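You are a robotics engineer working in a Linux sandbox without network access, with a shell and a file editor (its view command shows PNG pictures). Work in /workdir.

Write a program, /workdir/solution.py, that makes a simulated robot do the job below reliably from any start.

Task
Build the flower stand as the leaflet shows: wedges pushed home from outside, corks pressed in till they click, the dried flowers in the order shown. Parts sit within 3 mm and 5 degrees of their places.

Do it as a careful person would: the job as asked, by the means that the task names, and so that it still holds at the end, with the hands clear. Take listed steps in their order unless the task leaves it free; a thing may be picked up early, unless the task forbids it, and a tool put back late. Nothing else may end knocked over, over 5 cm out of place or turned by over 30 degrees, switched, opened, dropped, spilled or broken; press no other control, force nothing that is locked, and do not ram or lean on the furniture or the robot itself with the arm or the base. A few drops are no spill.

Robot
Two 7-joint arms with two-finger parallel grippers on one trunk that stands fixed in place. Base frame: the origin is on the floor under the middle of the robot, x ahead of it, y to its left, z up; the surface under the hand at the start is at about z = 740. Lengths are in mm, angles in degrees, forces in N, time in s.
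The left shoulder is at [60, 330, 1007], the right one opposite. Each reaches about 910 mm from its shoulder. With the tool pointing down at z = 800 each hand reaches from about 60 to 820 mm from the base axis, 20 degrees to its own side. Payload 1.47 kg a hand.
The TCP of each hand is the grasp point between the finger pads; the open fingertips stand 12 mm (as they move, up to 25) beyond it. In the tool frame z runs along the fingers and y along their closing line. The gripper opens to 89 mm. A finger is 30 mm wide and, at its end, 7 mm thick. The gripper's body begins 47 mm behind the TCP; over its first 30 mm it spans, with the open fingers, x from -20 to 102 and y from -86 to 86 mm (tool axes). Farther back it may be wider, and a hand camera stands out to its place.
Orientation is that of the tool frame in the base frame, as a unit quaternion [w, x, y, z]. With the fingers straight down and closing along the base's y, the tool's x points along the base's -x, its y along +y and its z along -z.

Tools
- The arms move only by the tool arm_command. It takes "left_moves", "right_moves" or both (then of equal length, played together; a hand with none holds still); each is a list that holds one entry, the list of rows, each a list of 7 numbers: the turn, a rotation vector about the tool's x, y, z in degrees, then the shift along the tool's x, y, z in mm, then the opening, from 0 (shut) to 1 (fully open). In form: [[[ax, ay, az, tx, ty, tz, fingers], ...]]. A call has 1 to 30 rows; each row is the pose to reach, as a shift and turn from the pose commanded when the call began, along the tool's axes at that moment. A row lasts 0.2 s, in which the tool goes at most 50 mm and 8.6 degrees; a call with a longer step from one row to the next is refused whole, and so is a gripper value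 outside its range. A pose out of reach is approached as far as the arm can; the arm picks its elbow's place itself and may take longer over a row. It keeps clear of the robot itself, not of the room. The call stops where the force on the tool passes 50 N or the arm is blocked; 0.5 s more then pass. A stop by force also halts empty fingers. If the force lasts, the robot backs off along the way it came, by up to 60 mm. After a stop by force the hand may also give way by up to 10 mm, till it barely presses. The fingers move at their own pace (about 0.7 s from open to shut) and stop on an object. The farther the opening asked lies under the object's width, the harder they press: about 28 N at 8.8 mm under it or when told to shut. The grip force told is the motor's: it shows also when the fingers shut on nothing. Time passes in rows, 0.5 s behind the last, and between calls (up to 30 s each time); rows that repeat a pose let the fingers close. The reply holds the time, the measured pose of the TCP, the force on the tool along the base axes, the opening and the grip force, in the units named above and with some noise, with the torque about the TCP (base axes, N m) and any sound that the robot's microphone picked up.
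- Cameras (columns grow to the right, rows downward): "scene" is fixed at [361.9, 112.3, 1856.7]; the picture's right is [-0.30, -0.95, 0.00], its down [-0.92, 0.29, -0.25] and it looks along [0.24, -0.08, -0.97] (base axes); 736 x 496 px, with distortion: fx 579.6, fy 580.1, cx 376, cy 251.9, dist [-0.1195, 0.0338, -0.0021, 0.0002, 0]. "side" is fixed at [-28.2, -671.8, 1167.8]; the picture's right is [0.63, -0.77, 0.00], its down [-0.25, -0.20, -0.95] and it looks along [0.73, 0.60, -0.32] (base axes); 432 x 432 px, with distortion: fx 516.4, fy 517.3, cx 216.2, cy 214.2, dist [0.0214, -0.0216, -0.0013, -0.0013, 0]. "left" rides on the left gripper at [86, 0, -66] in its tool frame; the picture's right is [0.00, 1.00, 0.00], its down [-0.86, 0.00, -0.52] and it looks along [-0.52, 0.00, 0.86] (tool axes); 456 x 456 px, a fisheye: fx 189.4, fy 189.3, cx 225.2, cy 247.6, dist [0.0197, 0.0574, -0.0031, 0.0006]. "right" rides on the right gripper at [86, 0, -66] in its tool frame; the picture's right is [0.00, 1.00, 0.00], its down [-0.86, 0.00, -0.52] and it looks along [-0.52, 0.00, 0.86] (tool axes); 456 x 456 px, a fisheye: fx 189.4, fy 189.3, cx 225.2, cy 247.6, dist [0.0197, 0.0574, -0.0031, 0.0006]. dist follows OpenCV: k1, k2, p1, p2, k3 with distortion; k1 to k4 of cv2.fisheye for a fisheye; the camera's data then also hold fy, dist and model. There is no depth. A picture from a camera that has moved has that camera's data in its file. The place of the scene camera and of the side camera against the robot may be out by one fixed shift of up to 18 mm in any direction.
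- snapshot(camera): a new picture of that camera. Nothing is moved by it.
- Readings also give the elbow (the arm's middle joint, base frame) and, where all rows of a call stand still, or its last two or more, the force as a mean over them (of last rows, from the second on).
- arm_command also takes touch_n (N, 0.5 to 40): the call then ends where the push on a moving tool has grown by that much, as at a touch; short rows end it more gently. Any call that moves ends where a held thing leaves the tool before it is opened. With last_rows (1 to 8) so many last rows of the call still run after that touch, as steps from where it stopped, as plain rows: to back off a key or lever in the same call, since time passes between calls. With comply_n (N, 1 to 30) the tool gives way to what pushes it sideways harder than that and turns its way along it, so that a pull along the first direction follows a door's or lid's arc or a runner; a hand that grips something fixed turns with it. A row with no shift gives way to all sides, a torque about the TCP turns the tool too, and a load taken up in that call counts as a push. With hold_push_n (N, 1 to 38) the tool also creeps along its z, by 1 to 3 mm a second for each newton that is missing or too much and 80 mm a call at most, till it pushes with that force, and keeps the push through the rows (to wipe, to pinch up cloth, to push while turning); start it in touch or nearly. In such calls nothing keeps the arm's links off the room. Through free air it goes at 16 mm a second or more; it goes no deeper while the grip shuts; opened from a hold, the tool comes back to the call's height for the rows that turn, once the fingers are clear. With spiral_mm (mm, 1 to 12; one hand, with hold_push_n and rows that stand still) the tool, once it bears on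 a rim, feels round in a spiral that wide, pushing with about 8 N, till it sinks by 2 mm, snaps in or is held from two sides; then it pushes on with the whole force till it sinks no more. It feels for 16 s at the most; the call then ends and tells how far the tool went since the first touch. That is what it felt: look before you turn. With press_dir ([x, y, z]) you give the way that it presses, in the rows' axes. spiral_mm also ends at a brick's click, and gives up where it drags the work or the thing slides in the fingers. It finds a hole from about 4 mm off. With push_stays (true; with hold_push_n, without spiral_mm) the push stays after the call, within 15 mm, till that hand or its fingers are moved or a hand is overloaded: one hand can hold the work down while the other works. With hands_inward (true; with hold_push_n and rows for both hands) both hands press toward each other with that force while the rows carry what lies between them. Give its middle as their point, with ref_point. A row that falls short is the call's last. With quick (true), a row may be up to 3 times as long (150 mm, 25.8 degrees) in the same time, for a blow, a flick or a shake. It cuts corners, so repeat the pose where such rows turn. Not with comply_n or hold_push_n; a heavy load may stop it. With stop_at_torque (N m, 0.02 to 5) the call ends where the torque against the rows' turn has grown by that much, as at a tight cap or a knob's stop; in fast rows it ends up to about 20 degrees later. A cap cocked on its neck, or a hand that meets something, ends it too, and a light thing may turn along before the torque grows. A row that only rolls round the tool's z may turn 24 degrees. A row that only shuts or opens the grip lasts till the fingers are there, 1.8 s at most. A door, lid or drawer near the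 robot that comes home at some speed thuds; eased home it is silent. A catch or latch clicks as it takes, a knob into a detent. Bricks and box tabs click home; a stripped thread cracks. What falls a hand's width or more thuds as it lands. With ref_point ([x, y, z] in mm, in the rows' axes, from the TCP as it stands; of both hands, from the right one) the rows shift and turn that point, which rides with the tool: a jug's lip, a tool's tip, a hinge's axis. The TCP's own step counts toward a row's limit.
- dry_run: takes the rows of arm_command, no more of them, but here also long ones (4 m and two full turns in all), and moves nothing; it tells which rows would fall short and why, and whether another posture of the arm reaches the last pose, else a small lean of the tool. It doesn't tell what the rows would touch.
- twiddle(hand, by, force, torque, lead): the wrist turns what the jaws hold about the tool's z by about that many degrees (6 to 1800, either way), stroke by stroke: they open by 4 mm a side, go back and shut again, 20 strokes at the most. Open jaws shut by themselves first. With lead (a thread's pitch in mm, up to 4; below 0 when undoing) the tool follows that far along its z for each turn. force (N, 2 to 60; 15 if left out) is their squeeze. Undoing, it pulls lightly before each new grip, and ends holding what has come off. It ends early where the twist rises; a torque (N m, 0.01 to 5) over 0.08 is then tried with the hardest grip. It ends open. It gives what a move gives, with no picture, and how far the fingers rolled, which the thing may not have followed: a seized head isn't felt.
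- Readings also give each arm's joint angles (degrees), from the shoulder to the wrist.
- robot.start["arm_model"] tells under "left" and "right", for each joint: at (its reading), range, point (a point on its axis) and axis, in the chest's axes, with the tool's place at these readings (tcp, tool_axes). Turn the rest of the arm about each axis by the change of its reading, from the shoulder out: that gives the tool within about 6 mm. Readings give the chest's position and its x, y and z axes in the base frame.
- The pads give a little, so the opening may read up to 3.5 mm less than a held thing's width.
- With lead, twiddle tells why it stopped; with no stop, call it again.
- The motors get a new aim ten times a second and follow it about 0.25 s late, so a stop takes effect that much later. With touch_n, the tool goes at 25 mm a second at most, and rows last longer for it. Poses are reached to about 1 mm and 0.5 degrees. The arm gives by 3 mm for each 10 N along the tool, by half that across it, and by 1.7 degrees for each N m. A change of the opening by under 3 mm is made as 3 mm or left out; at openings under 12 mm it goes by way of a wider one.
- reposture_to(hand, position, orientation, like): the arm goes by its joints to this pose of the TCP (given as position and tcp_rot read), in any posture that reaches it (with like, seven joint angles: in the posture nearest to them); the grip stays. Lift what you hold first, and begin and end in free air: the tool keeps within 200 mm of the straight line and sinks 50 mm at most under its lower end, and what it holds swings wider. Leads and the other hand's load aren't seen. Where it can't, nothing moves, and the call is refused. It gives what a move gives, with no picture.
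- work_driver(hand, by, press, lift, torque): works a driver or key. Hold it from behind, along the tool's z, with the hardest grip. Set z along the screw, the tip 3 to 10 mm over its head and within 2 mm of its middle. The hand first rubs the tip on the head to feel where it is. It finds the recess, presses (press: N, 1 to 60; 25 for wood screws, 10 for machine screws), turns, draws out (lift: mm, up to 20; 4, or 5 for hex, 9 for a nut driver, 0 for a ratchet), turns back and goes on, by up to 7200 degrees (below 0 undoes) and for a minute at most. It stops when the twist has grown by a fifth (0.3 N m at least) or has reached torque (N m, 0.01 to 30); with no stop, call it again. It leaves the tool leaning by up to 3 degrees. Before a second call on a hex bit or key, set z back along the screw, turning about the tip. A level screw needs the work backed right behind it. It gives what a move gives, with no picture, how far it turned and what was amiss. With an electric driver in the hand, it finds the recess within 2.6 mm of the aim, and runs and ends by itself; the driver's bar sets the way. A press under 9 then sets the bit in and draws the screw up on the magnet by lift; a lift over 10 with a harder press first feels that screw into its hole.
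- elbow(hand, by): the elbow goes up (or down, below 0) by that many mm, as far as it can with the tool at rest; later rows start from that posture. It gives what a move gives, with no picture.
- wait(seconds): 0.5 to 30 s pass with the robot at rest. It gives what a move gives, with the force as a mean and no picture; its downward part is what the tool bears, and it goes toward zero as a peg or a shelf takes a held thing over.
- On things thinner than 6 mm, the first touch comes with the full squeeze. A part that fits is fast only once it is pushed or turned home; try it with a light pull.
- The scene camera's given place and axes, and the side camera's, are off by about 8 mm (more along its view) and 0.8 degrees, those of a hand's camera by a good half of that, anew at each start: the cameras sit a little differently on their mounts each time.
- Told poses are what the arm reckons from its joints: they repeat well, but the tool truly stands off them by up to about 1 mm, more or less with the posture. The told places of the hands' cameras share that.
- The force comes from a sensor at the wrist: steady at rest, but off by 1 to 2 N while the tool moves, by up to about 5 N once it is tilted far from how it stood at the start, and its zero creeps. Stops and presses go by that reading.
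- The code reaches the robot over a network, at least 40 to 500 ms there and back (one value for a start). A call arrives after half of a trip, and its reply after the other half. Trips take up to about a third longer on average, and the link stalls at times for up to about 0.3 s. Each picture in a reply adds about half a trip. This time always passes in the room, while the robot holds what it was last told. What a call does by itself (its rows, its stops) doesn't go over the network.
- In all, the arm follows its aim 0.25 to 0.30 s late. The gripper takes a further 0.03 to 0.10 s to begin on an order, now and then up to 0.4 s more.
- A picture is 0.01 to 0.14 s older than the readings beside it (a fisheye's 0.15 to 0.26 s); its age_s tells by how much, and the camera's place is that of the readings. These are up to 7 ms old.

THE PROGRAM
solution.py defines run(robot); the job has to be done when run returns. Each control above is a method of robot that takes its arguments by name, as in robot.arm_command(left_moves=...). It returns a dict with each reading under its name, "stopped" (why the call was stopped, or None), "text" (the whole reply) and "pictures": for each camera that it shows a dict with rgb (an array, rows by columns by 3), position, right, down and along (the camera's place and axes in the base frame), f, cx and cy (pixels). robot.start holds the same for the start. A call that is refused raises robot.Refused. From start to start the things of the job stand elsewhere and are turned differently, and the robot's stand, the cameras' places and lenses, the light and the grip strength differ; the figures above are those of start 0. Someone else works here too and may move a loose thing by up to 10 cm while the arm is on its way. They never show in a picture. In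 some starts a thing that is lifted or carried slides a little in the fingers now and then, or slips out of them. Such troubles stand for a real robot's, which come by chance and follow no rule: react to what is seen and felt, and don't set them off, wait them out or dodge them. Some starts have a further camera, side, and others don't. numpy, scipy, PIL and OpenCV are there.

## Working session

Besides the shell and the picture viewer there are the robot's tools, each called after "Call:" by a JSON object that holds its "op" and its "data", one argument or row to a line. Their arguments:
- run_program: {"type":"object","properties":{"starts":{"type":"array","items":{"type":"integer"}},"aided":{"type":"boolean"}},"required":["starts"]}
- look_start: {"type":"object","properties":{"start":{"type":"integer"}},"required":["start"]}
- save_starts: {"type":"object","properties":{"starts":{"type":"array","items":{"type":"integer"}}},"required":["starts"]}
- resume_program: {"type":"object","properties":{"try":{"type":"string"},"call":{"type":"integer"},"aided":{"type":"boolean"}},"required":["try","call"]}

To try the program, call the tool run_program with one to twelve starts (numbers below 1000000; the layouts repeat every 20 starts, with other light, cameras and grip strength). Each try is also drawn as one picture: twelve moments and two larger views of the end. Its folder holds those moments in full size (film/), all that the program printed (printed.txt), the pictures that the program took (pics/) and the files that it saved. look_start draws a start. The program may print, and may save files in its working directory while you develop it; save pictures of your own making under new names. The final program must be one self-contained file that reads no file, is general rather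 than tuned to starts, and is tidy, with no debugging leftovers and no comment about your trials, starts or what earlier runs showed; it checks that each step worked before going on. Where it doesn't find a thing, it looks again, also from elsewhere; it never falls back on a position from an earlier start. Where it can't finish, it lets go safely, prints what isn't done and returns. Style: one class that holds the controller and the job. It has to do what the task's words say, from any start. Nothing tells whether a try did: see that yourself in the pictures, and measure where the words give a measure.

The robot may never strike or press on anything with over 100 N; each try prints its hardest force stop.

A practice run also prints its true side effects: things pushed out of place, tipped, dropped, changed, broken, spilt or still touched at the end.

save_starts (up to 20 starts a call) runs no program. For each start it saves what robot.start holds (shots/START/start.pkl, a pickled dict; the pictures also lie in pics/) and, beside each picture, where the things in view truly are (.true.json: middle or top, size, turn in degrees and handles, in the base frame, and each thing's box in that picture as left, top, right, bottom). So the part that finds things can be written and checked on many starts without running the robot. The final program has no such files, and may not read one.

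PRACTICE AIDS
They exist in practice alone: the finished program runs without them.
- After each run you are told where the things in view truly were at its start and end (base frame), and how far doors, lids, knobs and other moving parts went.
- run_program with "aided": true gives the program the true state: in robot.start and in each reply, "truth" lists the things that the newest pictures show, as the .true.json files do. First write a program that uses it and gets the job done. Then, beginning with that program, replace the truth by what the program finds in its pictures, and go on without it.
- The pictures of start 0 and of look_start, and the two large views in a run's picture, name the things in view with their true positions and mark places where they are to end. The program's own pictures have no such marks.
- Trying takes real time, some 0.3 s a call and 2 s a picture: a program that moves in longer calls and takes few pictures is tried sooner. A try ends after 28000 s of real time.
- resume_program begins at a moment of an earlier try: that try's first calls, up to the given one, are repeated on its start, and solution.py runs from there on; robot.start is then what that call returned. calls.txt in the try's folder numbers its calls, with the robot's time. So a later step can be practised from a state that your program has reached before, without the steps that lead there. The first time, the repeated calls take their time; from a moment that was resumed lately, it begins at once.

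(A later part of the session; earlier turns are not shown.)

Call:
{"op": "run_program", "data": {
  "starts": [101,103,105,107,108,112,113,114,115,116,117,118],
  "aided": true
}}

```text
start 101: the program ran to its end; ended at 1250 s after 531 calls; force stops 0; side effects: none; picture: runs/013_start101/film.png
truly, at the start (base frame, mm): stand plinth middle [657.0, 78.0, 751.0], turned 172.0 degrees; slate sign middle [500.0, -220.0, 763.0], turned -90.0 degrees; stepped post middle [520.0, 154.0, 748.0], turned -27.0 degrees; stepped post middle [578.0, 269.0, 802.0], turned 123.0 degrees; dark rail middle [560.0, 452.0, 761.0], turned 7.0 degrees; pale rail middle [569.0, 367.0, 761.0], turned 7.0 degrees; wedge middle [594.0, -178.0, 758.0], turned -75.0 degrees; wedge middle [631.0, -357.0, 750.0], turned 36.0 degrees; glass tube middle [657.0, -85.0, 786.0], turned -173.0 degrees; glass tube middle [555.0, -409.0, 752.0], turned 177.0 degrees; glass tube middle [635.0, -248.0, 794.0], turned -90.0 degrees; glass tube middle [458.0, -177.0, 786.0], turned 74.0 degrees; lavender stem middle [702.0, -246.0, 830.0], turned -90.0 degrees; billy button stem middle [701.0, -134.0, 819.0], turned -90.0 degrees; globe amaranth stem middle [701.0, -302.0, 820.0], turned -90.0 degrees; bunny tail stem middle [701.0, -190.0, 826.0], turned -90.0 degrees
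truly, at the end (base frame, mm): stand plinth middle [526.0, 85.0, 751.0], turned -63.0 degrees; slate sign middle [492.0, 68.0, 767.0], turned -63.0 degrees; stepped post middle [495.0, 186.0, 800.0], turned 117.0 degrees; stepped post middle [589.0, 1.0, 800.0], turned 117.0 degrees; dark rail middle [543.0, 93.0, 787.0], turned 117.0 degrees; pale rail middle [543.0, 93.0, 825.0], turned -63.0 degrees; wedge middle [591.0, -2.0, 840.0], turned -63.0 degrees; wedge middle [494.0, 188.0, 840.0], turned 117.0 degrees; glass tube middle [533.0, 112.0, 808.0], turned -178.0 degrees; glass tube middle [553.0, 74.0, 808.0], turned -63.0 degrees; glass tube middle [513.0, 152.0, 808.0], turned -109.0 degrees; glass tube middle [573.0, 35.0, 808.0], turned 92.0 degrees; lavender stem middle [514.0, 153.0, 848.0], turned 14.0 degrees; billy button stem middle [533.0, 112.0, 837.0], turned -93.0 degrees; globe amaranth stem middle [553.0, 73.0, 838.0], turned -67.0 degrees; bunny tail stem middle [572.0, 34.0, 844.0], turned -39.0 degrees
The flower stand is built.
t 1249.7 setbacks 1

start 103: the program ran to its end; ended at 1117 s after 450 calls; force stops 0; side effects: none; picture: runs/013_start103/film.png
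truly, at the start (base frame, mm): stand plinth middle [622.0, -47.0, 751.0], turned -3.0 degrees; slate sign middle [500.0, -370.0, 763.0], turned -90.0 degrees; stepped post middle [628.0, 161.0, 802.0], turned 160.0 degrees; stepped post middle [528.0, 67.0, 794.0], turned 131.0 degrees; dark rail middle [581.0, 312.0, 761.0], turned 7.0 degrees; pale rail middle [592.0, 228.0, 761.0], turned 7.0 degrees; wedge middle [453.0, -269.0, 745.0], turned 59.0 degrees; wedge middle [466.0, -316.0, 757.0], turned 162.0 degrees; glass tube middle [698.0, -237.0, 786.0], turned -180.0 degrees; glass tube middle [521.0, -288.0, 794.0], turned 121.0 degrees; glass tube middle [535.0, -348.0, 794.0], turned 146.0 degrees; glass tube middle [660.0, -489.0, 794.0], turned 26.0 degrees; lavender stem middle [702.0, -396.0, 830.0], turned -90.0 degrees; billy button stem middle [701.0, -284.0, 819.0], turned -90.0 degrees; globe amaranth stem middle [701.0, -452.0, 820.0], turned -90.0 degrees; bunny tail stem middle [702.0, -340.0, 826.0], turned -90.0 degrees
truly, at the end (base frame, mm): stand plinth middle [522.0, -69.0, 751.0], turned -80.0 degrees; slate sign middle [484.0, -75.0, 767.0], turned 100.0 degrees; stepped post middle [521.0, 37.0, 800.0], turned 100.0 degrees; stepped post middle [558.0, -168.0, 800.0], turned 100.0 degrees; dark rail middle [539.0, -65.0, 787.0], turned -80.0 degrees; pale rail middle [539.0, -65.0, 825.0], turned -80.0 degrees; wedge middle [558.0, -171.0, 840.0], turned -80.0 degrees; wedge middle [521.0, 40.0, 840.0], turned 100.0 degrees; glass tube middle [550.0, -130.0, 808.0], turned 168.0 degrees; glass tube middle [535.0, -44.0, 808.0], turned 145.0 degrees; glass tube middle [543.0, -86.0, 808.0], turned -116.0 degrees; glass tube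 middle [527.0, 0.0, 808.0], turned 104.0 degrees; lavender stem middle [528.0, 1.0, 848.0], turned -160.0 degrees; billy button stem middle [534.0, -44.0, 837.0], turned 101.0 degrees; globe amaranth stem middle [543.0, -86.0, 838.0], turned -27.0 degrees; bunny tail stem middle [550.0, -130.0, 844.0], turned -27.0 degrees
The flower stand is built.
t 1117.2 setbacks 0

start 105: the program ran to its end; ended at 1379 s after 564 calls; force stops 0; side effects: none; picture: runs/013_start105/film.png
truly, at the start (base frame, mm): stand plinth middle [567.0, 72.0, 751.0], turned 30.0 degrees; slate sign middle [500.0, -220.0, 763.0], turned -90.0 degrees; stepped post middle [551.0, 257.0, 802.0], turned 118.0 degrees; stepped post middle [667.0, 313.0, 802.0], turned -10.0 degrees; dark rail middle [641.0, 462.0, 761.0], turned 11.0 degrees; pale rail middle [658.0, 379.0, 761.0], turned 11.0 degrees; wedge middle [591.0, -359.0, 743.0], turned -21.0 degrees; glass tube middle [679.0, -409.0, 753.0], turned 180.0 degrees; glass tube middle [736.0, -408.0, 753.0], turned -176.0 degrees; glass tube middle [729.0, -87.0, 786.0], turned -4.0 degrees; glass tube middle [635.0, -304.0, 794.0], turned -90.0 degrees; lavender stem middle [701.0, -246.0, 830.0], turned -90.0 degrees; billy button stem middle [701.0, -134.0, 819.0], turned -90.0 degrees; globe amaranth stem middle [701.0, -302.0, 820.0], turned -90.0 degrees; bunny tail stem middle [701.0, -190.0, 826.0], turned -90.0 degrees; bored cork middle [543.0, -80.0, 752.0], turned 7.0 degrees
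truly, at the end (base frame, mm): stand plinth middle [542.0, 66.0, 751.0], turned -48.0 degrees; slate sign middle [514.0, 39.0, 767.0], turned -47.0 degrees; stepped post middle [625.0, 1.0, 800.0], turned 132.0 degrees; stepped post middle [485.0, 154.0, 800.0], turned -48.0 degrees; dark rail middle [555.0, 78.0, 787.0], turned -47.0 degrees; pale rail middle [555.0, 78.0, 825.0], turned -48.0 degrees; wedge middle [627.0, -1.0, 840.0], turned -48.0 degrees; wedge middle [483.0, 157.0, 840.0], turned 132.0 degrees; glass tube middle [541.0, 95.0, 808.0], turned 44.0 degrees; glass tube middle [601.0, 30.0, 808.0], turned -38.0 degrees; glass tube middle [511.0, 126.0, 808.0], turned 31.0 degrees; glass tube middle [570.0, 62.0, 808.0], turned -30.0 degrees; lavender stem middle [512.0, 126.0, 848.0], turned 17.0 degrees; billy button stem middle [540.0, 95.0, 837.0], turned -21.0 degrees; globe amaranth stem middle [570.0, 61.0, 838.0], turned -71.0 degrees; bunny tail stem middle [600.0, 29.0, 844.0], turned -99.0 degrees
The flower stand is built.
t 1378.7 setbacks 0

start 107: the program ran to its end; ended at 935 s after 444 calls; force stops 1, the hardest at 58 N; side effects: stand tube3 broken; picture: runs/013_start107/film.png
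truly, at the start (base frame, mm): stand plinth middle [678.0, 122.0, 751.0], turned 38.0 degrees; slate sign middle [493.0, -167.0, 763.0], turned -86.0 degrees; stepped post middle [596.0, 316.0, 802.0], turned 9.0 degrees; stepped post middle [813.0, 334.0, 748.0], turned 14.0 degrees; dark rail middle [608.0, 491.0, 761.0], turned -3.0 degrees; pale rail middle [604.0, 406.0, 761.0], turned -3.0 degrees; wedge middle [516.0, -141.0, 758.0], turned 83.0 degrees; wedge middle [523.0, -286.0, 758.0], turned 81.0 degrees; glass tube middle [598.0, -230.0, 794.0], turned -81.0 degrees; glass tube middle [493.0, 18.0, 753.0], turned -1.0 degrees; glass tube middle [745.0, -220.0, 786.0], turned 142.0 degrees; glass tube middle [461.0, -95.0, 794.0], turned 166.0 degrees; lavender stem middle [696.0, -180.0, 830.0], turned -86.0 degrees; billy button stem middle [688.0, -69.0, 819.0], turned -86.0 degrees; globe amaranth stem middle [699.0, -236.0, 820.0], turned -86.0 degrees; bunny tail stem middle [692.0, -125.0, 826.0], turned -86.0 degrees
truly, at the end (base frame, mm): stand plinth middle [729.0, 329.0, 751.0], turned 11.0 degrees; slate sign middle [501.0, -189.0, 763.0], turned -82.0 degrees; stepped post middle [625.0, 326.0, 816.0], turned 11.0 degrees; stepped post middle [829.0, 367.0, 800.0], turned 11.0 degrees; dark rail middle [726.0, 347.0, 795.0], turned 11.0 degrees; pale rail middle [728.0, 347.0, 833.0], turned 11.0 degrees; wedge middle [625.0, 326.0, 856.0], turned -168.0 degrees; wedge middle [520.0, 44.0, 750.0], turned 145.0 degrees; glass tube middle [612.0, -307.0, 758.0], turned 9.0 degrees; glass tube middle [451.0, -106.0, 759.0], turned 86.0 degrees; glass tube middle [749.0, -219.0, 786.0], turned 144.0 degrees; glass tube middle [-7374.0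, 23706.0, -59987.0], turned 163.0 degrees; lavender stem middle [705.0, -186.0, 830.0], turned -82.0 degrees; billy button stem middle [688.0, -79.0, 819.0], turned -82.0 degrees; globe amaranth stem middle [713.0, -241.0, 820.0], turned -82.0 degrees; bunny tail stem middle [697.0, -132.0, 826.0], turned -82.0 degrees
Not done: wedge, tube, cork, lavender, billy button, globe amaranth, bunny tail, sign (debug time limit).
t 934.9 setbacks 12

start 108: the program ran to its end; ended at 1240 s after 411 calls; force stops 0; side effects: none; picture: runs/013_start108/film.png
truly, at the start (base frame, mm): stand plinth middle [569.0, 44.0, 751.0], turned -154.0 degrees; slate sign middle [500.0, -220.0, 763.0], turned -90.0 degrees; stepped post middle [488.0, 258.0, 802.0], turned 151.0 degrees; stepped post middle [542.0, 253.0, 802.0], turned -179.0 degrees; dark rail middle [562.0, 458.0, 761.0], turned 1.0 degrees; pale rail middle [563.0, 373.0, 761.0], turned 1.0 degrees; wedge middle [461.0, -182.0, 755.0], turned 167.0 degrees; wedge middle [501.0, -358.0, 743.0], turned -159.0 degrees; glass tube middle [592.0, -110.0, 794.0], turned 69.0 degrees; glass tube middle [722.0, -88.0, 786.0], turned 31.0 degrees; glass tube middle [549.0, -86.0, 786.0], turned -96.0 degrees; glass tube middle [744.0, -306.0, 786.0], turned -163.0 degrees; lavender stem middle [702.0, -246.0, 830.0], turned -90.0 degrees; billy button stem middle [701.0, -134.0, 819.0], turned -90.0 degrees; globe amaranth stem middle [701.0, -302.0, 820.0], turned -90.0 degrees; bunny tail stem middle [701.0, -190.0, 826.0], turned -90.0 degrees
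truly, at the end (base frame, mm): stand plinth middle [519.0, 68.0, 751.0], turned -71.0 degrees; slate sign middle [500.0, -220.0, 763.0], turned -90.0 degrees; stepped post middle [570.0, -25.0, 800.0], turned -71.0 degrees; stepped post middle [503.0, 172.0, 800.0], turned 109.0 degrees; dark rail middle [536.0, 74.0, 787.0], turned -71.0 degrees; pale rail middle [537.0, 73.0, 825.0], turned -71.0 degrees; wedge middle [502.0, 175.0, 840.0], turned 109.0 degrees; wedge middle [571.0, -29.0, 840.0], turned -72.0 degrees; glass tube middle [530.0, 95.0, 808.0], turned 81.0 degrees; glass tube middle [558.0, 12.0, 808.0], turned 59.0 degrees; glass tube middle [544.0, 53.0, 808.0], turned -54.0 degrees; glass tube middle [515.0, 137.0, 808.0], turned -70.0 degrees; lavender stem middle [703.0, -246.0, 830.0], turned -90.0 degrees; billy button stem middle [703.0, -135.0, 819.0], turned -90.0 degrees; globe amaranth stem middle [703.0, -303.0, 820.0], turned -90.0 degrees; bunny tail stem middle [703.0, -191.0, 826.0], turned -90.0 degrees
Not done: cork, lavender, billy button, globe amaranth, bunny tail, sign (debug time limit).
t 1239.5 setbacks 12

start 112: the program ran to its end; ended at 1367 s after 563 calls; force stops 0; side effects: none; picture: runs/013_start112/film.png
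truly, at the start (base frame, mm): stand plinth middle [661.0, -113.0, 751.0], turned 167.0 degrees; slate sign middle [500.0, -370.0, 763.0], turned -90.0 degrees; stepped post middle [626.0, -4.0, 760.0], turned 79.0 degrees; stepped post middle [528.0, 0.0, 748.0], turned 166.0 degrees; dark rail middle [611.0, 287.0, 761.0], turned 3.0 degrees; pale rail middle [614.0, 202.0, 761.0], turned 3.0 degrees; wedge middle [449.0, -356.0, 743.0], turned -55.0 degrees; wedge middle [446.0, -489.0, 743.0], turned 61.0 degrees; glass tube middle [742.0, -362.0, 786.0], turned 166.0 degrees; glass tube middle [752.0, -552.0, 753.0], turned -160.0 degrees; glass tube middle [625.0, -189.0, 763.0], turned 122.0 degrees; glass tube middle [536.0, -504.0, 786.0], turned 41.0 degrees; lavender stem middle [702.0, -396.0, 830.0], turned -90.0 degrees; billy button stem middle [701.0, -284.0, 819.0], turned -90.0 degrees; globe amaranth stem middle [701.0, -452.0, 820.0], turned -90.0 degrees; bunny tail stem middle [702.0, -340.0, 826.0], turned -90.0 degrees
truly, at the end (base frame, mm): stand plinth middle [541.0, -78.0, 751.0], turned -63.0 degrees; slate sign middle [507.0, -95.0, 767.0], turned -62.0 degrees; stepped post middle [605.0, -162.0, 800.0], turned 117.0 degrees; stepped post middle [509.0, 23.0, 800.0], turned -63.0 degrees; dark rail middle [557.0, -70.0, 787.0], turned -63.0 degrees; pale rail middle [557.0, -69.0, 825.0], turned -62.0 degrees; wedge middle [508.0, 26.0, 840.0], turned 117.0 degrees; wedge middle [606.0, -164.0, 840.0], turned -62.0 degrees; glass tube middle [546.0, -50.0, 808.0], turned -74.0 degrees; glass tube middle [526.0, -11.0, 808.0], turned -171.0 degrees; glass tube middle [588.0, -128.0, 808.0], turned -48.0 degrees; glass tube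 middle [566.0, -90.0, 808.0], turned 84.0 degrees; lavender stem middle [525.0, -11.0, 848.0], turned -161.0 degrees; billy button stem middle [546.0, -50.0, 837.0], turned 5.0 degrees; globe amaranth stem middle [566.0, -90.0, 838.0], turned -81.0 degrees; bunny tail stem middle [587.0, -128.0, 844.0], turned -69.0 degrees
The flower stand is built.
t 1367.1 setbacks 0

start 113: the program ran to its end; ended at 1302 s after 580 calls; force stops 0; side effects: none; picture: runs/013_start113/film.png
truly, at the start (base frame, mm): stand plinth middle [642.0, -78.0, 751.0], turned 52.0 degrees; slate sign middle [500.0, -370.0, 763.0], turned -90.0 degrees; stepped post middle [531.0, 151.0, 803.0], turned -92.0 degrees; stepped post middle [703.0, 168.0, 802.0], turned 117.0 degrees; dark rail middle [601.0, 314.0, 761.0], turned -2.0 degrees; pale rail middle [598.0, 229.0, 761.0], turned -2.0 degrees; wedge middle [528.0, -303.0, 758.0], turned 74.0 degrees; wedge middle [456.0, -504.0, 750.0], turned -8.0 degrees; glass tube middle [612.0, -547.0, 752.0], turned -4.0 degrees; glass tube middle [739.0, -236.0, 786.0], turned -176.0 degrees; glass tube middle [720.0, -187.0, 752.0], turned 177.0 degrees; glass tube middle [528.0, -204.0, 753.0], turned -169.0 degrees; lavender stem middle [702.0, -396.0, 830.0], turned -90.0 degrees; billy button stem middle [701.0, -284.0, 819.0], turned -90.0 degrees; globe amaranth stem middle [701.0, -452.0, 820.0], turned -90.0 degrees; bunny tail stem middle [702.0, -340.0, 826.0], turned -90.0 degrees
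truly, at the end (base frame, mm): stand plinth middle [585.0, -54.0, 751.0], turned -66.0 degrees; slate sign middle [551.0, -69.0, 767.0], turned 114.0 degrees; stepped post middle [559.0, 48.0, 800.0], turned 114.0 degrees; stepped post middle [645.0, -141.0, 800.0], turned 114.0 degrees; dark rail middle [602.0, -47.0, 787.0], turned -66.0 degrees; pale rail middle [602.0, -46.0, 825.0], turned -66.0 degrees; wedge middle [557.0, 51.0, 840.0], turned 114.0 degrees; wedge middle [646.0, -144.0, 840.0], turned -66.0 degrees; glass tube middle [611.0, -66.0, 808.0], turned 160.0 degrees; glass tube middle [630.0, -106.0, 808.0], turned 95.0 degrees; glass tube middle [574.0, 14.0, 808.0], turned -51.0 degrees; glass tube middle [593.0, -27.0, 808.0], turned 68.0 degrees; lavender stem middle [574.0, 15.0, 848.0], turned -164.0 degrees; billy button stem middle [593.0, -27.0, 837.0], turned 12.0 degrees; globe amaranth stem middle [610.0, -66.0, 838.0], turned -83.0 degrees; bunny tail stem middle [630.0, -106.0, 844.0], turned -84.0 degrees
The flower stand is built.
t 1301.8 setbacks 1

start 114: the program ran to its end; ended at 942 s after 430 calls; force stops 0; side effects: none; picture: runs/013_start114/film.png
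truly, at the start (base frame, mm): stand plinth middle [612.0, 89.0, 751.0], turned 87.0 degrees; slate sign middle [500.0, -220.0, 763.0], turned -90.0 degrees; stepped post middle [539.0, 336.0, 802.0], turned 81.0 degrees; stepped post middle [691.0, 190.0, 748.0], turned 135.0 degrees; dark rail middle [591.0, 470.0, 761.0], turned -7.0 degrees; pale rail middle [581.0, 386.0, 761.0], turned -7.0 degrees; wedge middle [459.0, -284.0, 755.0], turned 29.0 degrees; wedge middle [466.0, -354.0, 750.0], turned 143.0 degrees; glass tube middle [599.0, -185.0, 794.0], turned 132.0 degrees; glass tube middle [532.0, -181.0, 794.0], turned -96.0 degrees; glass tube middle [560.0, -354.0, 786.0], turned -40.0 degrees; glass tube middle [635.0, -304.0, 794.0], turned -90.0 degrees; lavender stem middle [702.0, -246.0, 830.0], turned -90.0 degrees; billy button stem middle [701.0, -134.0, 819.0], turned -90.0 degrees; globe amaranth stem middle [701.0, -302.0, 820.0], turned -90.0 degrees; bunny tail stem middle [701.0, -190.0, 826.0], turned -90.0 degrees
truly, at the end (base frame, mm): stand plinth middle [530.0, 51.0, 751.0], turned -60.0 degrees; slate sign middle [497.0, 32.0, 767.0], turned -60.0 degrees; stepped post middle [598.0, -30.0, 800.0], turned -60.0 degrees; stepped post middle [494.0, 150.0, 800.0], turned 120.0 degrees; dark rail middle [547.0, 60.0, 787.0], turned -60.0 degrees; pale rail middle [547.0, 60.0, 825.0], turned -60.0 degrees; wedge middle [493.0, 153.0, 840.0], turned 120.0 degrees; wedge middle [600.0, -33.0, 840.0], turned -60.0 degrees; glass tube middle [558.0, 41.0, 808.0], turned 36.0 degrees; glass tube middle [536.0, 79.0, 808.0], turned -81.0 degrees; glass tube middle [514.0, 117.0, 808.0], turned -49.0 degrees; glass tube middle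 [580.0, 3.0, 808.0], turned -83.0 degrees; lavender stem middle [515.0, 117.0, 848.0], turned 178.0 degrees; billy button stem middle [536.0, 79.0, 837.0], turned -168.0 degrees; globe amaranth stem middle [559.0, 40.0, 838.0], turned -45.0 degrees; bunny tail stem middle [580.0, 3.0, 844.0], turned -65.0 degrees
The flower stand is built.
t 942.1 setbacks 0

start 115: the program ran to its end; ended at 1604 s after 677 calls; force stops 0; side effects: none; picture: runs/013_start115/film.png
truly, at the start (base frame, mm): stand plinth middle [625.0, 178.0, 751.0], turned 160.0 degrees; slate sign middle [500.0, -170.0, 763.0], turned -90.0 degrees; stepped post middle [488.0, 341.0, 802.0], turned 167.0 degrees; stepped post middle [714.0, 334.0, 802.0], turned 143.0 degrees; dark rail middle [589.0, 501.0, 761.0], turned 2.0 degrees; pale rail middle [592.0, 417.0, 761.0], turned 2.0 degrees; wedge middle [614.0, -30.0, 743.0], turned 26.0 degrees; wedge middle [460.0, -283.0, 743.0], turned 90.0 degrees; glass tube middle [457.0, -227.0, 786.0], turned -161.0 degrees; glass tube middle [589.0, -353.0, 753.0], turned -4.0 degrees; glass tube middle [457.0, -175.0, 786.0], turned 146.0 degrees; glass tube middle [704.0, -303.0, 786.0], turned -84.0 degrees; lavender stem middle [701.0, -197.0, 830.0], turned -90.0 degrees; billy button stem middle [701.0, -85.0, 819.0], turned -90.0 degrees; globe amaranth stem middle [701.0, -253.0, 820.0], turned -90.0 degrees; bunny tail stem middle [701.0, -141.0, 826.0], turned -90.0 degrees
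truly, at the end (base frame, mm): stand plinth middle [538.0, 107.0, 751.0], turned -56.0 degrees; slate sign middle [507.0, 85.0, 767.0], turned -56.0 degrees; stepped post middle [611.0, 30.0, 800.0], turned -56.0 degrees; stepped post middle [495.0, 203.0, 800.0], turned 124.0 degrees; dark rail middle [553.0, 117.0, 787.0], turned -56.0 degrees; pale rail middle [553.0, 117.0, 825.0], turned -56.0 degrees; wedge middle [493.0, 206.0, 840.0], turned 125.0 degrees; wedge middle [613.0, 28.0, 840.0], turned -56.0 degrees; glass tube middle [516.0, 172.0, 808.0], turned -123.0 degrees; glass tube middle [565.0, 99.0, 808.0], turned 101.0 degrees; glass tube middle [541.0, 136.0, 808.0], turned 124.0 degrees; glass tube middle [590.0, 63.0, 808.0], turned 94.0 degrees; lavender stem middle [518.0, 172.0, 848.0], turned 161.0 degrees; billy button stem middle [541.0, 137.0, 837.0], turned 125.0 degrees; globe amaranth stem middle [565.0, 100.0, 838.0], turned 25.0 degrees; bunny tail stem middle [591.0, 63.0, 844.0], turned -31.0 degrees
The flower stand is built.
t 1604.2 setbacks 8

start 116: the program ran to its end; ended at 1927 s after 863 calls; force stops 0; side effects: none; picture: runs/013_start116/film.png
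truly, at the start (base frame, mm): stand plinth middle [574.0, -19.0, 751.0], turned -160.0 degrees; slate sign middle [500.0, -270.0, 763.0], turned -90.0 degrees; stepped post middle [594.0, 216.0, 802.0], turned 108.0 degrees; stepped post middle [715.0, 197.0, 802.0], turned 74.0 degrees; dark rail middle [651.0, 384.0, 761.0], turned -15.0 degrees; pale rail middle [630.0, 302.0, 761.0], turned -15.0 degrees; wedge middle [461.0, -198.0, 755.0], turned -144.0 degrees; wedge middle [456.0, -173.0, 747.0], turned -31.0 degrees; glass tube middle [723.0, -402.0, 786.0], turned -152.0 degrees; glass tube middle [550.0, -454.0, 753.0], turned -179.0 degrees; glass tube middle [690.0, -441.0, 753.0], turned -179.0 degrees; glass tube middle [743.0, -317.0, 786.0], turned -169.0 degrees; lavender stem middle [702.0, -297.0, 830.0], turned -90.0 degrees; billy button stem middle [702.0, -185.0, 819.0], turned -90.0 degrees; globe amaranth stem middle [702.0, -353.0, 820.0], turned -90.0 degrees; bunny tail stem middle [702.0, -241.0, 826.0], turned -90.0 degrees
truly, at the end (base frame, mm): stand plinth middle [507.0, 70.0, 751.0], turned -79.0 degrees; slate sign middle [500.0, -270.0, 763.0], turned -90.0 degrees; stepped post middle [545.0, -28.0, 800.0], turned -79.0 degrees; stepped post middle [506.0, 176.0, 800.0], turned 101.0 degrees; dark rail middle [525.0, 74.0, 787.0], turned -79.0 degrees; pale rail middle [525.0, 74.0, 825.0], turned -79.0 degrees; wedge middle [546.0, -32.0, 840.0], turned -79.0 degrees; wedge middle [505.0, 180.0, 840.0], turned 101.0 degrees; glass tube middle [538.0, 9.0, 808.0], turned -2.0 degrees; glass tube middle [530.0, 52.0, 808.0], turned -157.0 degrees; glass tube middle [521.0, 96.0, 808.0], turned -32.0 degrees; glass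 tube middle [513.0, 139.0, 808.0], turned -59.0 degrees; lavender stem middle [522.0, 96.0, 848.0], turned 58.0 degrees; billy button stem middle [530.0, 52.0, 837.0], turned 107.0 degrees; globe amaranth stem middle [539.0, 9.0, 838.0], turned -32.0 degrees; bunny tail stem middle [641.0, 19.0, 746.0], turned -4.0 degrees
Not done: bunny tail, sign (debug time limit).
t 1926.8 setbacks 6

start 117: the program ran to its end; ended at 1239 s after 496 calls; force stops 0; side effects: none; picture: runs/013_start117/film.png
truly, at the start (base frame, mm): stand plinth middle [651.0, 73.0, 751.0], turned 17.0 degrees; slate sign middle [550.0, -220.0, 763.0], turned -90.0 degrees; stepped post middle [857.0, 255.0, 748.0], turned -1.0 degrees; stepped post middle [670.0, 261.0, 802.0], turned 159.0 degrees; dark rail middle [650.0, 425.0, 761.0], turned 0.0 degrees; pale rail middle [650.0, 340.0, 761.0], turned 0.0 degrees; wedge middle [706.0, -91.0, 750.0], turned 175.0 degrees; wedge middle [574.0, -237.0, 758.0], turned -94.0 degrees; glass tube middle [601.0, -88.0, 786.0], turned 131.0 degrees; glass tube middle [540.0, -85.0, 786.0], turned -165.0 degrees; glass tube middle [791.0, -344.0, 786.0], turned -93.0 degrees; glass tube middle [667.0, -397.0, 752.0], turned -4.0 degrees; lavender stem middle [752.0, -246.0, 830.0], turned -90.0 degrees; billy button stem middle [751.0, -134.0, 819.0], turned -90.0 degrees; globe amaranth stem middle [751.0, -302.0, 820.0], turned -90.0 degrees; bunny tail stem middle [751.0, -190.0, 826.0], turned -90.0 degrees
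truly, at the end (base frame, mm): stand plinth middle [596.0, 4.0, 751.0], turned -65.0 degrees; slate sign middle [570.0, -280.0, 763.0], turned -84.0 degrees; stepped post middle [657.0, -83.0, 800.0], turned -65.0 degrees; stepped post middle [569.0, 106.0, 800.0], turned 115.0 degrees; dark rail middle [614.0, 11.0, 787.0], turned -65.0 degrees; pale rail middle [613.0, 11.0, 825.0], turned -65.0 degrees; wedge middle [567.0, 108.0, 840.0], turned 116.0 degrees; wedge middle [659.0, -86.0, 840.0], turned -65.0 degrees; glass tube middle [671.0, -137.0, 752.0], turned 97.0 degrees; glass tube middle [623.0, -9.0, 808.0], turned 147.0 degrees; glass tube middle [586.0, 70.0, 808.0], turned 18.0 degrees; glass tube middle [604.0, 31.0, 808.0], turned 129.0 degrees; lavender stem middle [774.0, -288.0, 830.0], turned -84.0 degrees; billy button stem middle [762.0, -176.0, 819.0], turned -84.0 degrees; globe amaranth stem middle [670.0, -454.0, 746.0], turned -143.0 degrees; bunny tail stem middle [768.0, -232.0, 826.0], turned -84.0 degrees
Not done: tube, cork, lavender, billy button, globe amaranth, bunny tail, sign (debug time limit).
t 1238.5 setbacks 12

start 118: the program ran to its end; ended at 1596 s after 699 calls; force stops 0; side effects: none; picture: runs/013_start118/film.png
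truly, at the start (base frame, mm): stand plinth middle [712.0, 25.0, 751.0], turned 115.0 degrees; slate sign middle [500.0, -270.0, 763.0], turned -90.0 degrees; stepped post middle [462.0, 223.0, 802.0], turned 81.0 degrees; stepped post middle [811.0, 228.0, 758.0], turned -86.0 degrees; dark rail middle [578.0, 396.0, 761.0], turned -1.0 degrees; pale rail middle [576.0, 311.0, 761.0], turned -1.0 degrees; wedge middle [494.0, -132.0, 754.0], turned -79.0 degrees; wedge middle [454.0, -325.0, 754.0], turned 21.0 degrees; glass tube middle [598.0, -198.0, 794.0], turned -127.0 degrees; glass tube middle [522.0, -190.0, 794.0], turned -64.0 degrees; glass tube middle [635.0, -298.0, 794.0], turned -90.0 degrees; glass tube middle [497.0, -453.0, 753.0], turned 0.0 degrees; lavender stem middle [702.0, -296.0, 830.0], turned -90.0 degrees; billy button stem middle [701.0, -184.0, 819.0], turned -90.0 degrees; globe amaranth stem middle [701.0, -352.0, 820.0], turned -90.0 degrees; bunny tail stem middle [702.0, -240.0, 826.0], turned -90.0 degrees
truly, at the end (base frame, mm): stand plinth middle [535.0, 14.0, 751.0], turned -59.0 degrees; slate sign middle [502.0, -5.0, 767.0], turned 121.0 degrees; stepped post middle [604.0, -66.0, 800.0], turned 121.0 degrees; stepped post middle [497.0, 112.0, 800.0], turned 121.0 degrees; dark rail middle [551.0, 24.0, 787.0], turned -59.0 degrees; pale rail middle [551.0, 24.0, 825.0], turned -59.0 degrees; wedge middle [606.0, -68.0, 840.0], turned -59.0 degrees; wedge middle [496.0, 115.0, 840.0], turned 121.0 degrees; glass tube middle [585.0, -33.0, 808.0], turned -95.0 degrees; glass tube middle [563.0, 5.0, 808.0], turned -61.0 degrees; glass tube middle [516.0, 80.0, 808.0], turned -3.0 degrees; glass tube middle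 [539.0, 42.0, 808.0], turned -110.0 degrees; lavender stem middle [515.0, 80.0, 848.0], turned -103.0 degrees; billy button stem middle [538.0, 42.0, 837.0], turned 69.0 degrees; globe amaranth stem middle [563.0, 4.0, 838.0], turned -50.0 degrees; bunny tail stem middle [586.0, -33.0, 844.0], turned -44.0 degrees
The flower stand is built.
t 1596.1 setbacks 6
```

```bash
cd /workdir; cat lg.py | head -40; W=200 ./lg.py 13 107 0 520 q | cut -c1-200 | head -150
```

```text
#!/usr/bin/env python3
"""lg.py run start t0 t1 [nocalls]"""
import sys,re,glob
run,s,t0,t1=sys.argv[1:5]; q='q' in sys.argv[5:]; J='j' in sys.argv[5:]
f=glob.glob(f'/workdir/runs/{int(run):03d}_*{s}/log.txt') if run!='m' else [f'/workdir/tmp/mock{s}/log.txt']
f=[x for x in f if re.search(r'(start|mock)%s/'%s,x)][0]
last=None;keep=''
for l in open(f):
    try: t=float(l.split()[0])
    except Exception: print(l.rstrip()); continue
    if not float(t0)<=t<=float(t1): continue
    l=re.sub(r'\s+',' ',l.strip()); l=l.replace('[ ','[').replace(' ]',']')
    b=l.split(' ',1)[1]
    if b.startswith('keep'): keep='k'+b.split()[1]+' '; continue
    if b.startswith('laid out') and 'fill -' in b: continue
    if b.startswith('#'):
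        if q: continue
        if ' look ' in b: b=b.replace(' look ','L')[:-3 if 'left' in b else -4]; print(b,end=' '); continue
        b=re.sub(r'stopped in row (\d+) \(\w+ hand\): the force on the tool changed.*',r'TOUCH\1',b)
        if not J: b=re.sub(r' J \[[^\]]*\]','',b)
        m=re.search(r' F \[([^\]]*)\]',b)
        if m and max(abs(float(x)) for x in m.group(1).split(','))<1.5: b=b.replace(m.group(0),'')
        m=re.search(r' T \[([^\]]*)\]',b)
        if m and 'T' not in sys.argv[5:]: b=b.replace(m.group(0),'')
        b=b.replace('touch_n=','t').replace('rows','r').replace('lean ','l')
    else:
        b=re.sub(r' \w+ 0\.00/0\b','',b)
        b=keep+b; keep=''
    print(('%.0f '%t if t!=last else ' ')+b[:int(__import__('os').environ.get('W',230))]); last=t
34 k1 fingers left [0.3 0.46 0.46 0.46] [0. 5. -0.8]
 fingers right [0.3 0.49 0.49 0.49] [-2.5 3.3 2.4]
 search plinth 293 179 [678.8 121.7 750.7] fill 0.97 edges 0.55 True
 search pale rail 231 137 [604.6 406.5 760.9] fill 0.70 edges 0.58 True
 fingers left [0.3 0.45 0.45 0.45] [0.2 0.6 -0.1]
 fingers right [0.3 0.49 0.49 0.49] [-0.1 0.1 -0.6]
 search plinth 292 179 [678.1 121.8 750.8] fill 0.97 edges 0.78 True
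 search pale rail 226 127 [604. 405.9 761.1] fill 0.71 edges 0.76 True
 laid out dark rail fill 0.69 edges 0.77
 laid out rail tray fill 0.68 edges 0.58
 search parts tray 353 340 [592.8 -160.5 763.2] fill 0.87 edges 0.54 True
 fingers left [0.3 0.44 0.44 0.44] [0. -0.1 0.]
 fingers right [0.3 0.49 0.49 0.48] [0.1 -0.2 -0.2]
 search post 679 149 [813. 334.5 748.] fill 0.97 edges 0.66 True
 search post 526 152 [836.9 227.2 771.4] fill 0.68 edges 0.38 False
 search post 374 73 [596.2 316.1 802.] fill 0.94 edges 0.58 True
 laid out lavender fill 0.79 edges 0.60
 laid out billy button fill 0.89 edges 0.53
 laid out globe amaranth fill 0.84 edges 0.57
 laid out bunny tail fill 0.82 edges 0.46
 tube ends 1.00
 search tube 337 131 [492.3 17.8 752.5] fill 0.93 edges 0.86 True
 tube ends 0.91
 search tube 206 76 [744.8 -220.1 786.] fill 0.89 edges 0.73 True
 search tube 130 70 [597.3 -230.5 794.] fill 0.93 edges 0.60 True
 search tube 60 60 [460.3 -94.5 794.] fill 0.77 edges 0.55 True
 search cork 2464 266 [595. -31. 752.6] fill 0.98 edges 0.65 True
 search cork 2198 243 [712.3 -284.5 752.5] fill 0.90 edges 0.53 True
 search cork 1955 240 [577.1 -292.4 752.6] fill 0.92 edges 0.56 True
 search cork 1715 232 [481.8 -282.8 758.5] fill 0.97 edges 0.68 True
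 search wedge 159 86 [516. -141.4 758.] fill 0.77 edges 0.56 True
 search wedge 73 73 [522.1 -286. 758.] fill 0.65 edges 0.53 True
 survey plinth (678.2 122.2 750.8) y38 t0L ERR[0.2 0.2 -0.2 y0 t0] | pale rail (603.7 406.1 761.1) y-3 t0L ERR[-0.3 0.1 0.1 y0 t0] | dark rail (607.7 490.9 761.0) y-3 t0L ERR[-0.3 -0.1 0.0 y0 t0] | ra
71 k2 search post 430 165 [812.3 334. 748.] fill 0.97 edges 0.70 True
 inspect post (812.3 334.0 748.0) y85 t90L ERR[-0.7 0.0 -0.0 y0 t0]
 PLAN post left seat 0 cost 1.8 grasp 0 [596. 316. 802.]
76 k3 confirm post edges 0.69 fill 0.73 moved 0.2
 confirm post (596.1 316.3 802.1) y-171 t0L ERR[0.1 0.3 0.1 y0 t0]
85 k4 slid 0.49 0.59 [-0.5 0.5 -2.4] [-0.5 -0.1 -0.]
 sight 0.65 0.62 moved 0.6 plin 0.71/167 post 0.49/94
 sight plinth (677.9 121.8 751.1) y38 t0L ERR[-0.1 -0.2 0.1 y0 t0] | post (586.8 70.9 824.4) y-142 t0L ERR[-0.2 -0.1 3.4 y0 t0]
86 k5 slid 0.49 0.58 [-0.4 0.5 -2.7] [-0.2 0. -0.]
 sight 0.67 0.65 moved 0.5 plin 0.76/168 post 0.49/94
 sight plinth (677.6 121.8 750.8) y38 t0L ERR[-0.4 -0.2 -0.2 y0 t0] | post (585.6 72.3 826.4) y-142 t1L ERR[-0.4 -0.7 3.4 y0 t1]
91 lowered post left 6.1 [0. 0. 0.]
93 k6 sight 0.74 0.71 moved 0.3 plin 0.77/165 post 0.66/102
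 sight plinth (677.5 122.1 750.9) y38 t0L ERR[-0.5 0.1 -0.1 y0 t0] | post (584.4 72.0 800.0) y38 t0L ERR[-0.6 -0.0 -0.0 y0 t0]
 check post 0.66/0.71
 drag left [677. 122.] 38 [540. 118.] -38 cost 0.0 0.0
103 k7 sight 0.70 0.68 moved 0.8 plin 0.84/155 post 0.49/114
 sight plinth (678.3 121.7 751.0) y38 t0L ERR[0.3 -0.3 0.0 y0 t0] | post (585.1 71.8 800.0) y38 t0L ERR[0.1 -0.2 -0.0 y0 t0]
115 k8 sight 0.75 0.72 moved 5.8 plin 0.85/152 post 0.59/114
 sight plinth (546.4 117.3 751.2) y-36 t0L ERR[0.4 -0.7 0.2 y-0 t0] | post (473.0 193.4 800.2) y-36 t0L ERR[-0.0 -0.6 0.2 y1 t0]
 check post 0.59/0.79
 PLAN post left seat None cost 23.3 grasp 44 [812. 334. 748.] park [720. 221. 748.]
128 k9 confirm post edges 0.81 fill 0.84 moved 0.6
 confirm post (812.8 333.7 748.0) y-83 t90L ERR[-0.2 -0.3 -0.0 y0 t0]
161 k10 search post 356 190 [698.6 172.1 748.] fill 0.98 edges 0.61 True
 inspect post (698.6 172.1 748.0) y-17 t90L ERR[0.6 0.1 -0.0 y0 t-0]
 PLAN post right seat 1 cost 5.6 grasp 30 [699. 172. 748.]
175 k11 confirm post edges 0.74 fill 0.84 moved 1.3
 confirm post (698.0 171.0 748.0) y37 t90L ERR[-0.0 -1.0 -0.0 y0 t-0]
189 k12 slid 0.63 0.65 [-0.5 0.5 -0.3] [-0.1 -0.4 0.]
 sight 0.77 0.73 moved 1.3 plin 0.85/84 post 0.63/72
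 sight plinth (545.4 118.2 751.0) y-36 t0L ERR[-0.6 0.2 -0.0 y-0 t0] | post (641.3 70.4 825.0) y144 t0L ERR[0.3 -0.6 1.0 y0 t-1]
193 lowered post left 20.2 [0. 0. 0.]
194 k13 slid 0.62 0.65 [-0.5 0.4 -0.3] [0. -0. -0.]
 sight 0.77 0.73 moved 0.3 plin 0.85/87 post 0.62/73
 sight plinth (545.7 118.1 750.8) y-36 t0L ERR[-0.3 0.1 -0.2 y-0 t0] | post (638.3 70.8 825.5) y144 t1L ERR[0.3 -0.2 0.5 y-0 t-0]
206 lowered post left 6.8 [0. 0. 0.]
208 k14 sight 0.78 0.74 moved 3.2 plin 0.86/105 post 0.64/89
 sight plinth (545.7 115.0 751.6) y-38 t0L ERR[-0.3 -0.0 0.6 y-1 t0] | post (474.3 192.7 800.6) y-38 t0L ERR[0.3 -0.3 0.6 y0 t0]
 check post 0.64/0.83
 PLAN dark rail left seat 0 cost 2.3 grasp 4 [608. 491. 761.]
213 k15 confirm dark rail edges 0.79 fill 0.47 moved 1.0
 confirm dark rail (607.7 489.9 761.1) y177 t0L ERR[-0.3 -1.1 0.1 y0 t0]
235 beside [7.6 7.6 13.7 13.7 13.7 13.7] [265, 290, 188, 207, 233, 253]
236 k16 slid 0.57 0.60 [0.4 -0.4 0.6] [0. -0.6 0.1]
 sight 0.64 0.62 moved 0.7 plin 0.74/49 post 0.64/119 post 0.19/3 dark 0.57/141
 sight plinth (545.8 114.7 750.9) y-37 t0L ERR[-0.2 -0.3 -0.1 y-0 t0] | dark rail (520.9 82.3 869.4) y143 t0L ERR[-0.1 -0.7 0.4 y-0 t0]
241 lowered dark rail left inf [0. 0. 0.]
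242 beside [7.6 7.6 13.7 13.7 13.7 13.7] [265, 291, 187, 204, 232, 252]
243 k17 slid 0.59 0.62 [0.3 -0.4 0.5] [0. -0.5 0.1]
 sight 0.66 0.64 moved 0.1 plin 0.74/51 post 0.66/118 post 0.30/4 dark 0.59/141
 sight plinth (545.8 114.6 750.9) y-37 t0L ERR[-0.2 -0.4 -0.1 y-0 t0] | dark rail (520.7 80.9 869.0) y143 t0L ERR[-0.3 -1.1 0.0 y-0 t0]
250 lowered dark rail left 3.0 [0. 0. 0.]
253 k18 sight 0.71 0.69 moved 0.5 plin 0.82/126 dark 0.58/200 post 0.71/95 post 0.70/20
 sight plinth (545.4 114.6 751.3) y-37 t0L ERR[-0.6 -0.4 0.3 y-0 t0] | post (473.5 191.8 800.2) y-37 t0L ERR[-0.5 -0.2 0.2 y-0 t0]
 check dark 0.58/0.27
 PLAN pale rail left seat 0 cost 0.4 grasp 4 [604. 406. 761.]
256 k19 confirm pale rail edges 0.88 fill 0.49 moved 0.9
 confirm pale rail (603.8 405.2 761.3) y177 t0L ERR[-0.2 -0.8 0.3 y0 t0]
267 beside [7.6 7.6 13.7 13.8 13.7 13.7] [359, 342, 307, 281, 353, 324]
268 k20 slid 0.71 0.72 [0. -0. 0.5] [0. -0.4 -0.]
 sight 0.70 0.68 moved 1.0 plin 0.81/64 dark 0.55/95 post 0.67/105 pale 0.71/133
 sight plinth (545.3 113.6 751.0) y-37 t0L ERR[-0.7 -1.4 0.0 y-0 t0] | pale rail (591.4 177.2 869.4) y143 t0L ERR[0.4 -0.8 0.4 y-0 t0]
272 lowered pale rail left inf [0. 0. 0.]
273 beside [7.6 7.6 13.7 13.7 13.7 13.7] [362, 340, 308, 279, 355, 323]
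275 k21 slid 0.60 0.71 [0.3 -0.4 1.8] [0.1 -1.7 0.1]
 sight 0.66 0.64 SLID moved 0.3 plin 0.82/63 dark 0.55/96 post 0.65/105 post 0.04/2 pale 0.71/135
 sight plinth (545.4 113.9 751.0) y-37 t0L ERR[-0.6 -1.1 -0.0 y-0 t0] | pale rail (591.6 176.4 868.2) y143 t3L ERR[0.6 -1.6 1.2 y0 t1]
281 lowered pale rail left 4.6 [0. 0. 0.]
283 k22 sight 0.81 0.79 moved 0.3 plin 0.80/65 pale 0.85/186 post 0.60/40 post 0.45/18
 sight plinth (545.4 114.1 751.2) y-37 t0L ERR[-0.6 -0.9 0.2 y-0 t0] | post (473.4 191.4 800.2) y-37 t0L ERR[-0.6 -0.6 0.2 y-0 t0]
 check pale 0.85/0.75
311 k23 tray parts tray [0.59] [0.1 -0.1 -0.]
 search wedge 103 83 [515.9 -141.7 758.1] fill 0.80 edges 0.55 True
 inspect wedge (515.9 -141.7 758.1) y84 t0L ERR[-0.1 -0.7 0.1 y1 t0]
330 k24 tray parts tray [0.57] [0.7 0.2 0.]
 search wedge 81 72 [522.7 -285.6 758.] fill 0.60 edges 0.46 True
 inspect wedge (522.7 -285.6 758.0) y82 t0L ERR[-0.3 0.4 0.0 y1 t0]
 PLAN wedge right seat 0 cost 5.7 grasp 19 [523. -286. 758.]
338 k25 confirm wedge edges 0.72 fill 0.70 moved 0.7
 confirm wedge (522.6 -286.3 758.0) y81 t0L ERR[-0.4 -0.3 0.0 y0 t0]
352 k26 sight skipped 13
 beside [inf inf inf 29.1 inf inf] [85, 69, 54, 38, 139, 104]
353 k27 sight skipped 39
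358 k28 sight skipped 26
 wedge out 6.6 rise 0.0 [0. 0.]
361 k29 sight 0.61 0.56 moved 0.2 plin 0.66/32 pale 0.63/33 dark 0.31/7 post 0.41/11 wedg 0.38/27
 sight plinth (545.3 114.2 751.0) y-37 t0L ERR[-0.7 -0.8 0.0 y-0 t0] | wedge (646.6 59.1 840.8) y-37 t0L ERR[-0.4 -0.9 0.8 y-0 t0]
 check wedg 0.38/0.20
366 k30 sight 0.69 0.68 moved 0.4 plin 0.82/122 pale 0.80/257 dark 0.47/137 post 0.53/85 post 0.59/65 wedg 0.58/70
 sight plinth (545.2 114.5 751.3) y-37 t0L ERR[-0.8 -0.5 0.3 y-0 t0] | wedge (646.3 59.6 840.8) y-37 t1L ERR[-0.7 -0.4 0.8 y-0 t1]
 check wedg 0.58/0.60
 pinch out 6.5
377 pinched 30.1
 k31 sight 0.67 0.66 moved 0.4 plin 0.74/116 pale 0.79/257 dark 0.45/129 post 0.51/63 post 0.58/60 wedg 0.57/72
 sight plinth (545.3 114.5 750.9) y-37 t0L ERR[-0.7 -0.5 -0.1 y-0 t0] | wedge (641.0 64.0 840.2) y-38 t0L ERR[0.0 -1.0 0.2 y-1 t0]
 check wedg 0.57/0.20
 PLAN wedge right seat 1 cost 8.2 grasp 18 [516. -142. 758.]
381 k32 confirm wedge edges 0.64 fill 0.65 moved 2.4
 confirm wedge (514.9 -143.9 758.0) y83 t0L ERR[-1.1 -2.9 0.0 y0 t0]
392 k33 slid 0.09 0.22 [0.9 -0.7 -0.3] [-0. 2.1 -0.]
 sight 0.60 0.55 moved 0.8 plin 0.64/19 pale 0.57/64 post 0.58/55 wedg 0.09/10
 sight plinth (545.3 113.9 751.6) y-37 t0L ERR[-0.7 -1.1 0.6 y-0 t0] | wedge (444.2 214.5 840.5) y142 t0L ERR[2.2 -1.5 3.5 y0 t-4]
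394 k34 slid 0.34 0.39 [-0.2 -0.1 -0.6] [0.1 -0.6 -0.1]
 sight 0.62 0.58 moved 0.5 plin 0.61/20 pale 0.59/64 post 0.62/59 wedg 0.34/20
 sight plinth (545.3 113.6 751.3) y-37 t0L ERR[-0.7 -1.4 0.3 y-0 t0] | wedge (443.9 214.0 844.0) y142 t0L ERR[1.9 -2.0 3.0 y0 t-4]
397 k35 slid 0.17 0.20 [-1.1 0.3 2.6] [0. -2. -0.1]
 sight 0.36 0.38 0.40 0.40 0.38 0.60 0.59 0.44 0.27 moved 22.8 plin 0.62/20 pale 0.54/69 post 0.58/52 wedg 0.17/6
 sight plinth (563.1 99.3 751.1) y-38 t0L ERR[3.1 -3.7 0.1 y0 t0] | wedge (465.6 197.2 840.6) y142 t0L ERR[2.6 -1.8 2.6 y0 t-4]
 wedge out 31.2 rise 0.0 [0. 0.]
398 k36 slid 0.16 0.31 [0.5 -0.4 -0.3] [-0. 1.3 0.]
 sight 0.61 0.57 moved 1.6 plin 0.62/20 pale 0.60/68 post 0.58/52 wedg 0.16/8
 sight plinth (562.0 100.4 751.4) y-38 t0L ERR[2.0 -2.6 0.4 y0 t0] | wedge (463.4 199.2 840.7) y142 t0L ERR[2.4 -1.8 2.7 y0 t-4]
400 k37 slid 0.37 0.45 [0.7 -0.7 -0.5] [0. 1.5 -0.1]
 sight 0.64 0.60 moved 0.8 plin 0.63/19 pale 0.61/66 post 0.63/57 wedg 0.37/16
 sight plinth (561.2 100.5 751.2) y-38 t0L ERR[1.2 -2.5 0.2 y0 t0] | wedge (461.8 201.5 843.3) y142 t0L ERR[2.8 -2.5 3.3 y0 t-4]
406 k38 slid 0.33 0.45 [4.4 -3.9 1.2] [0. 5.2 -0.]
```

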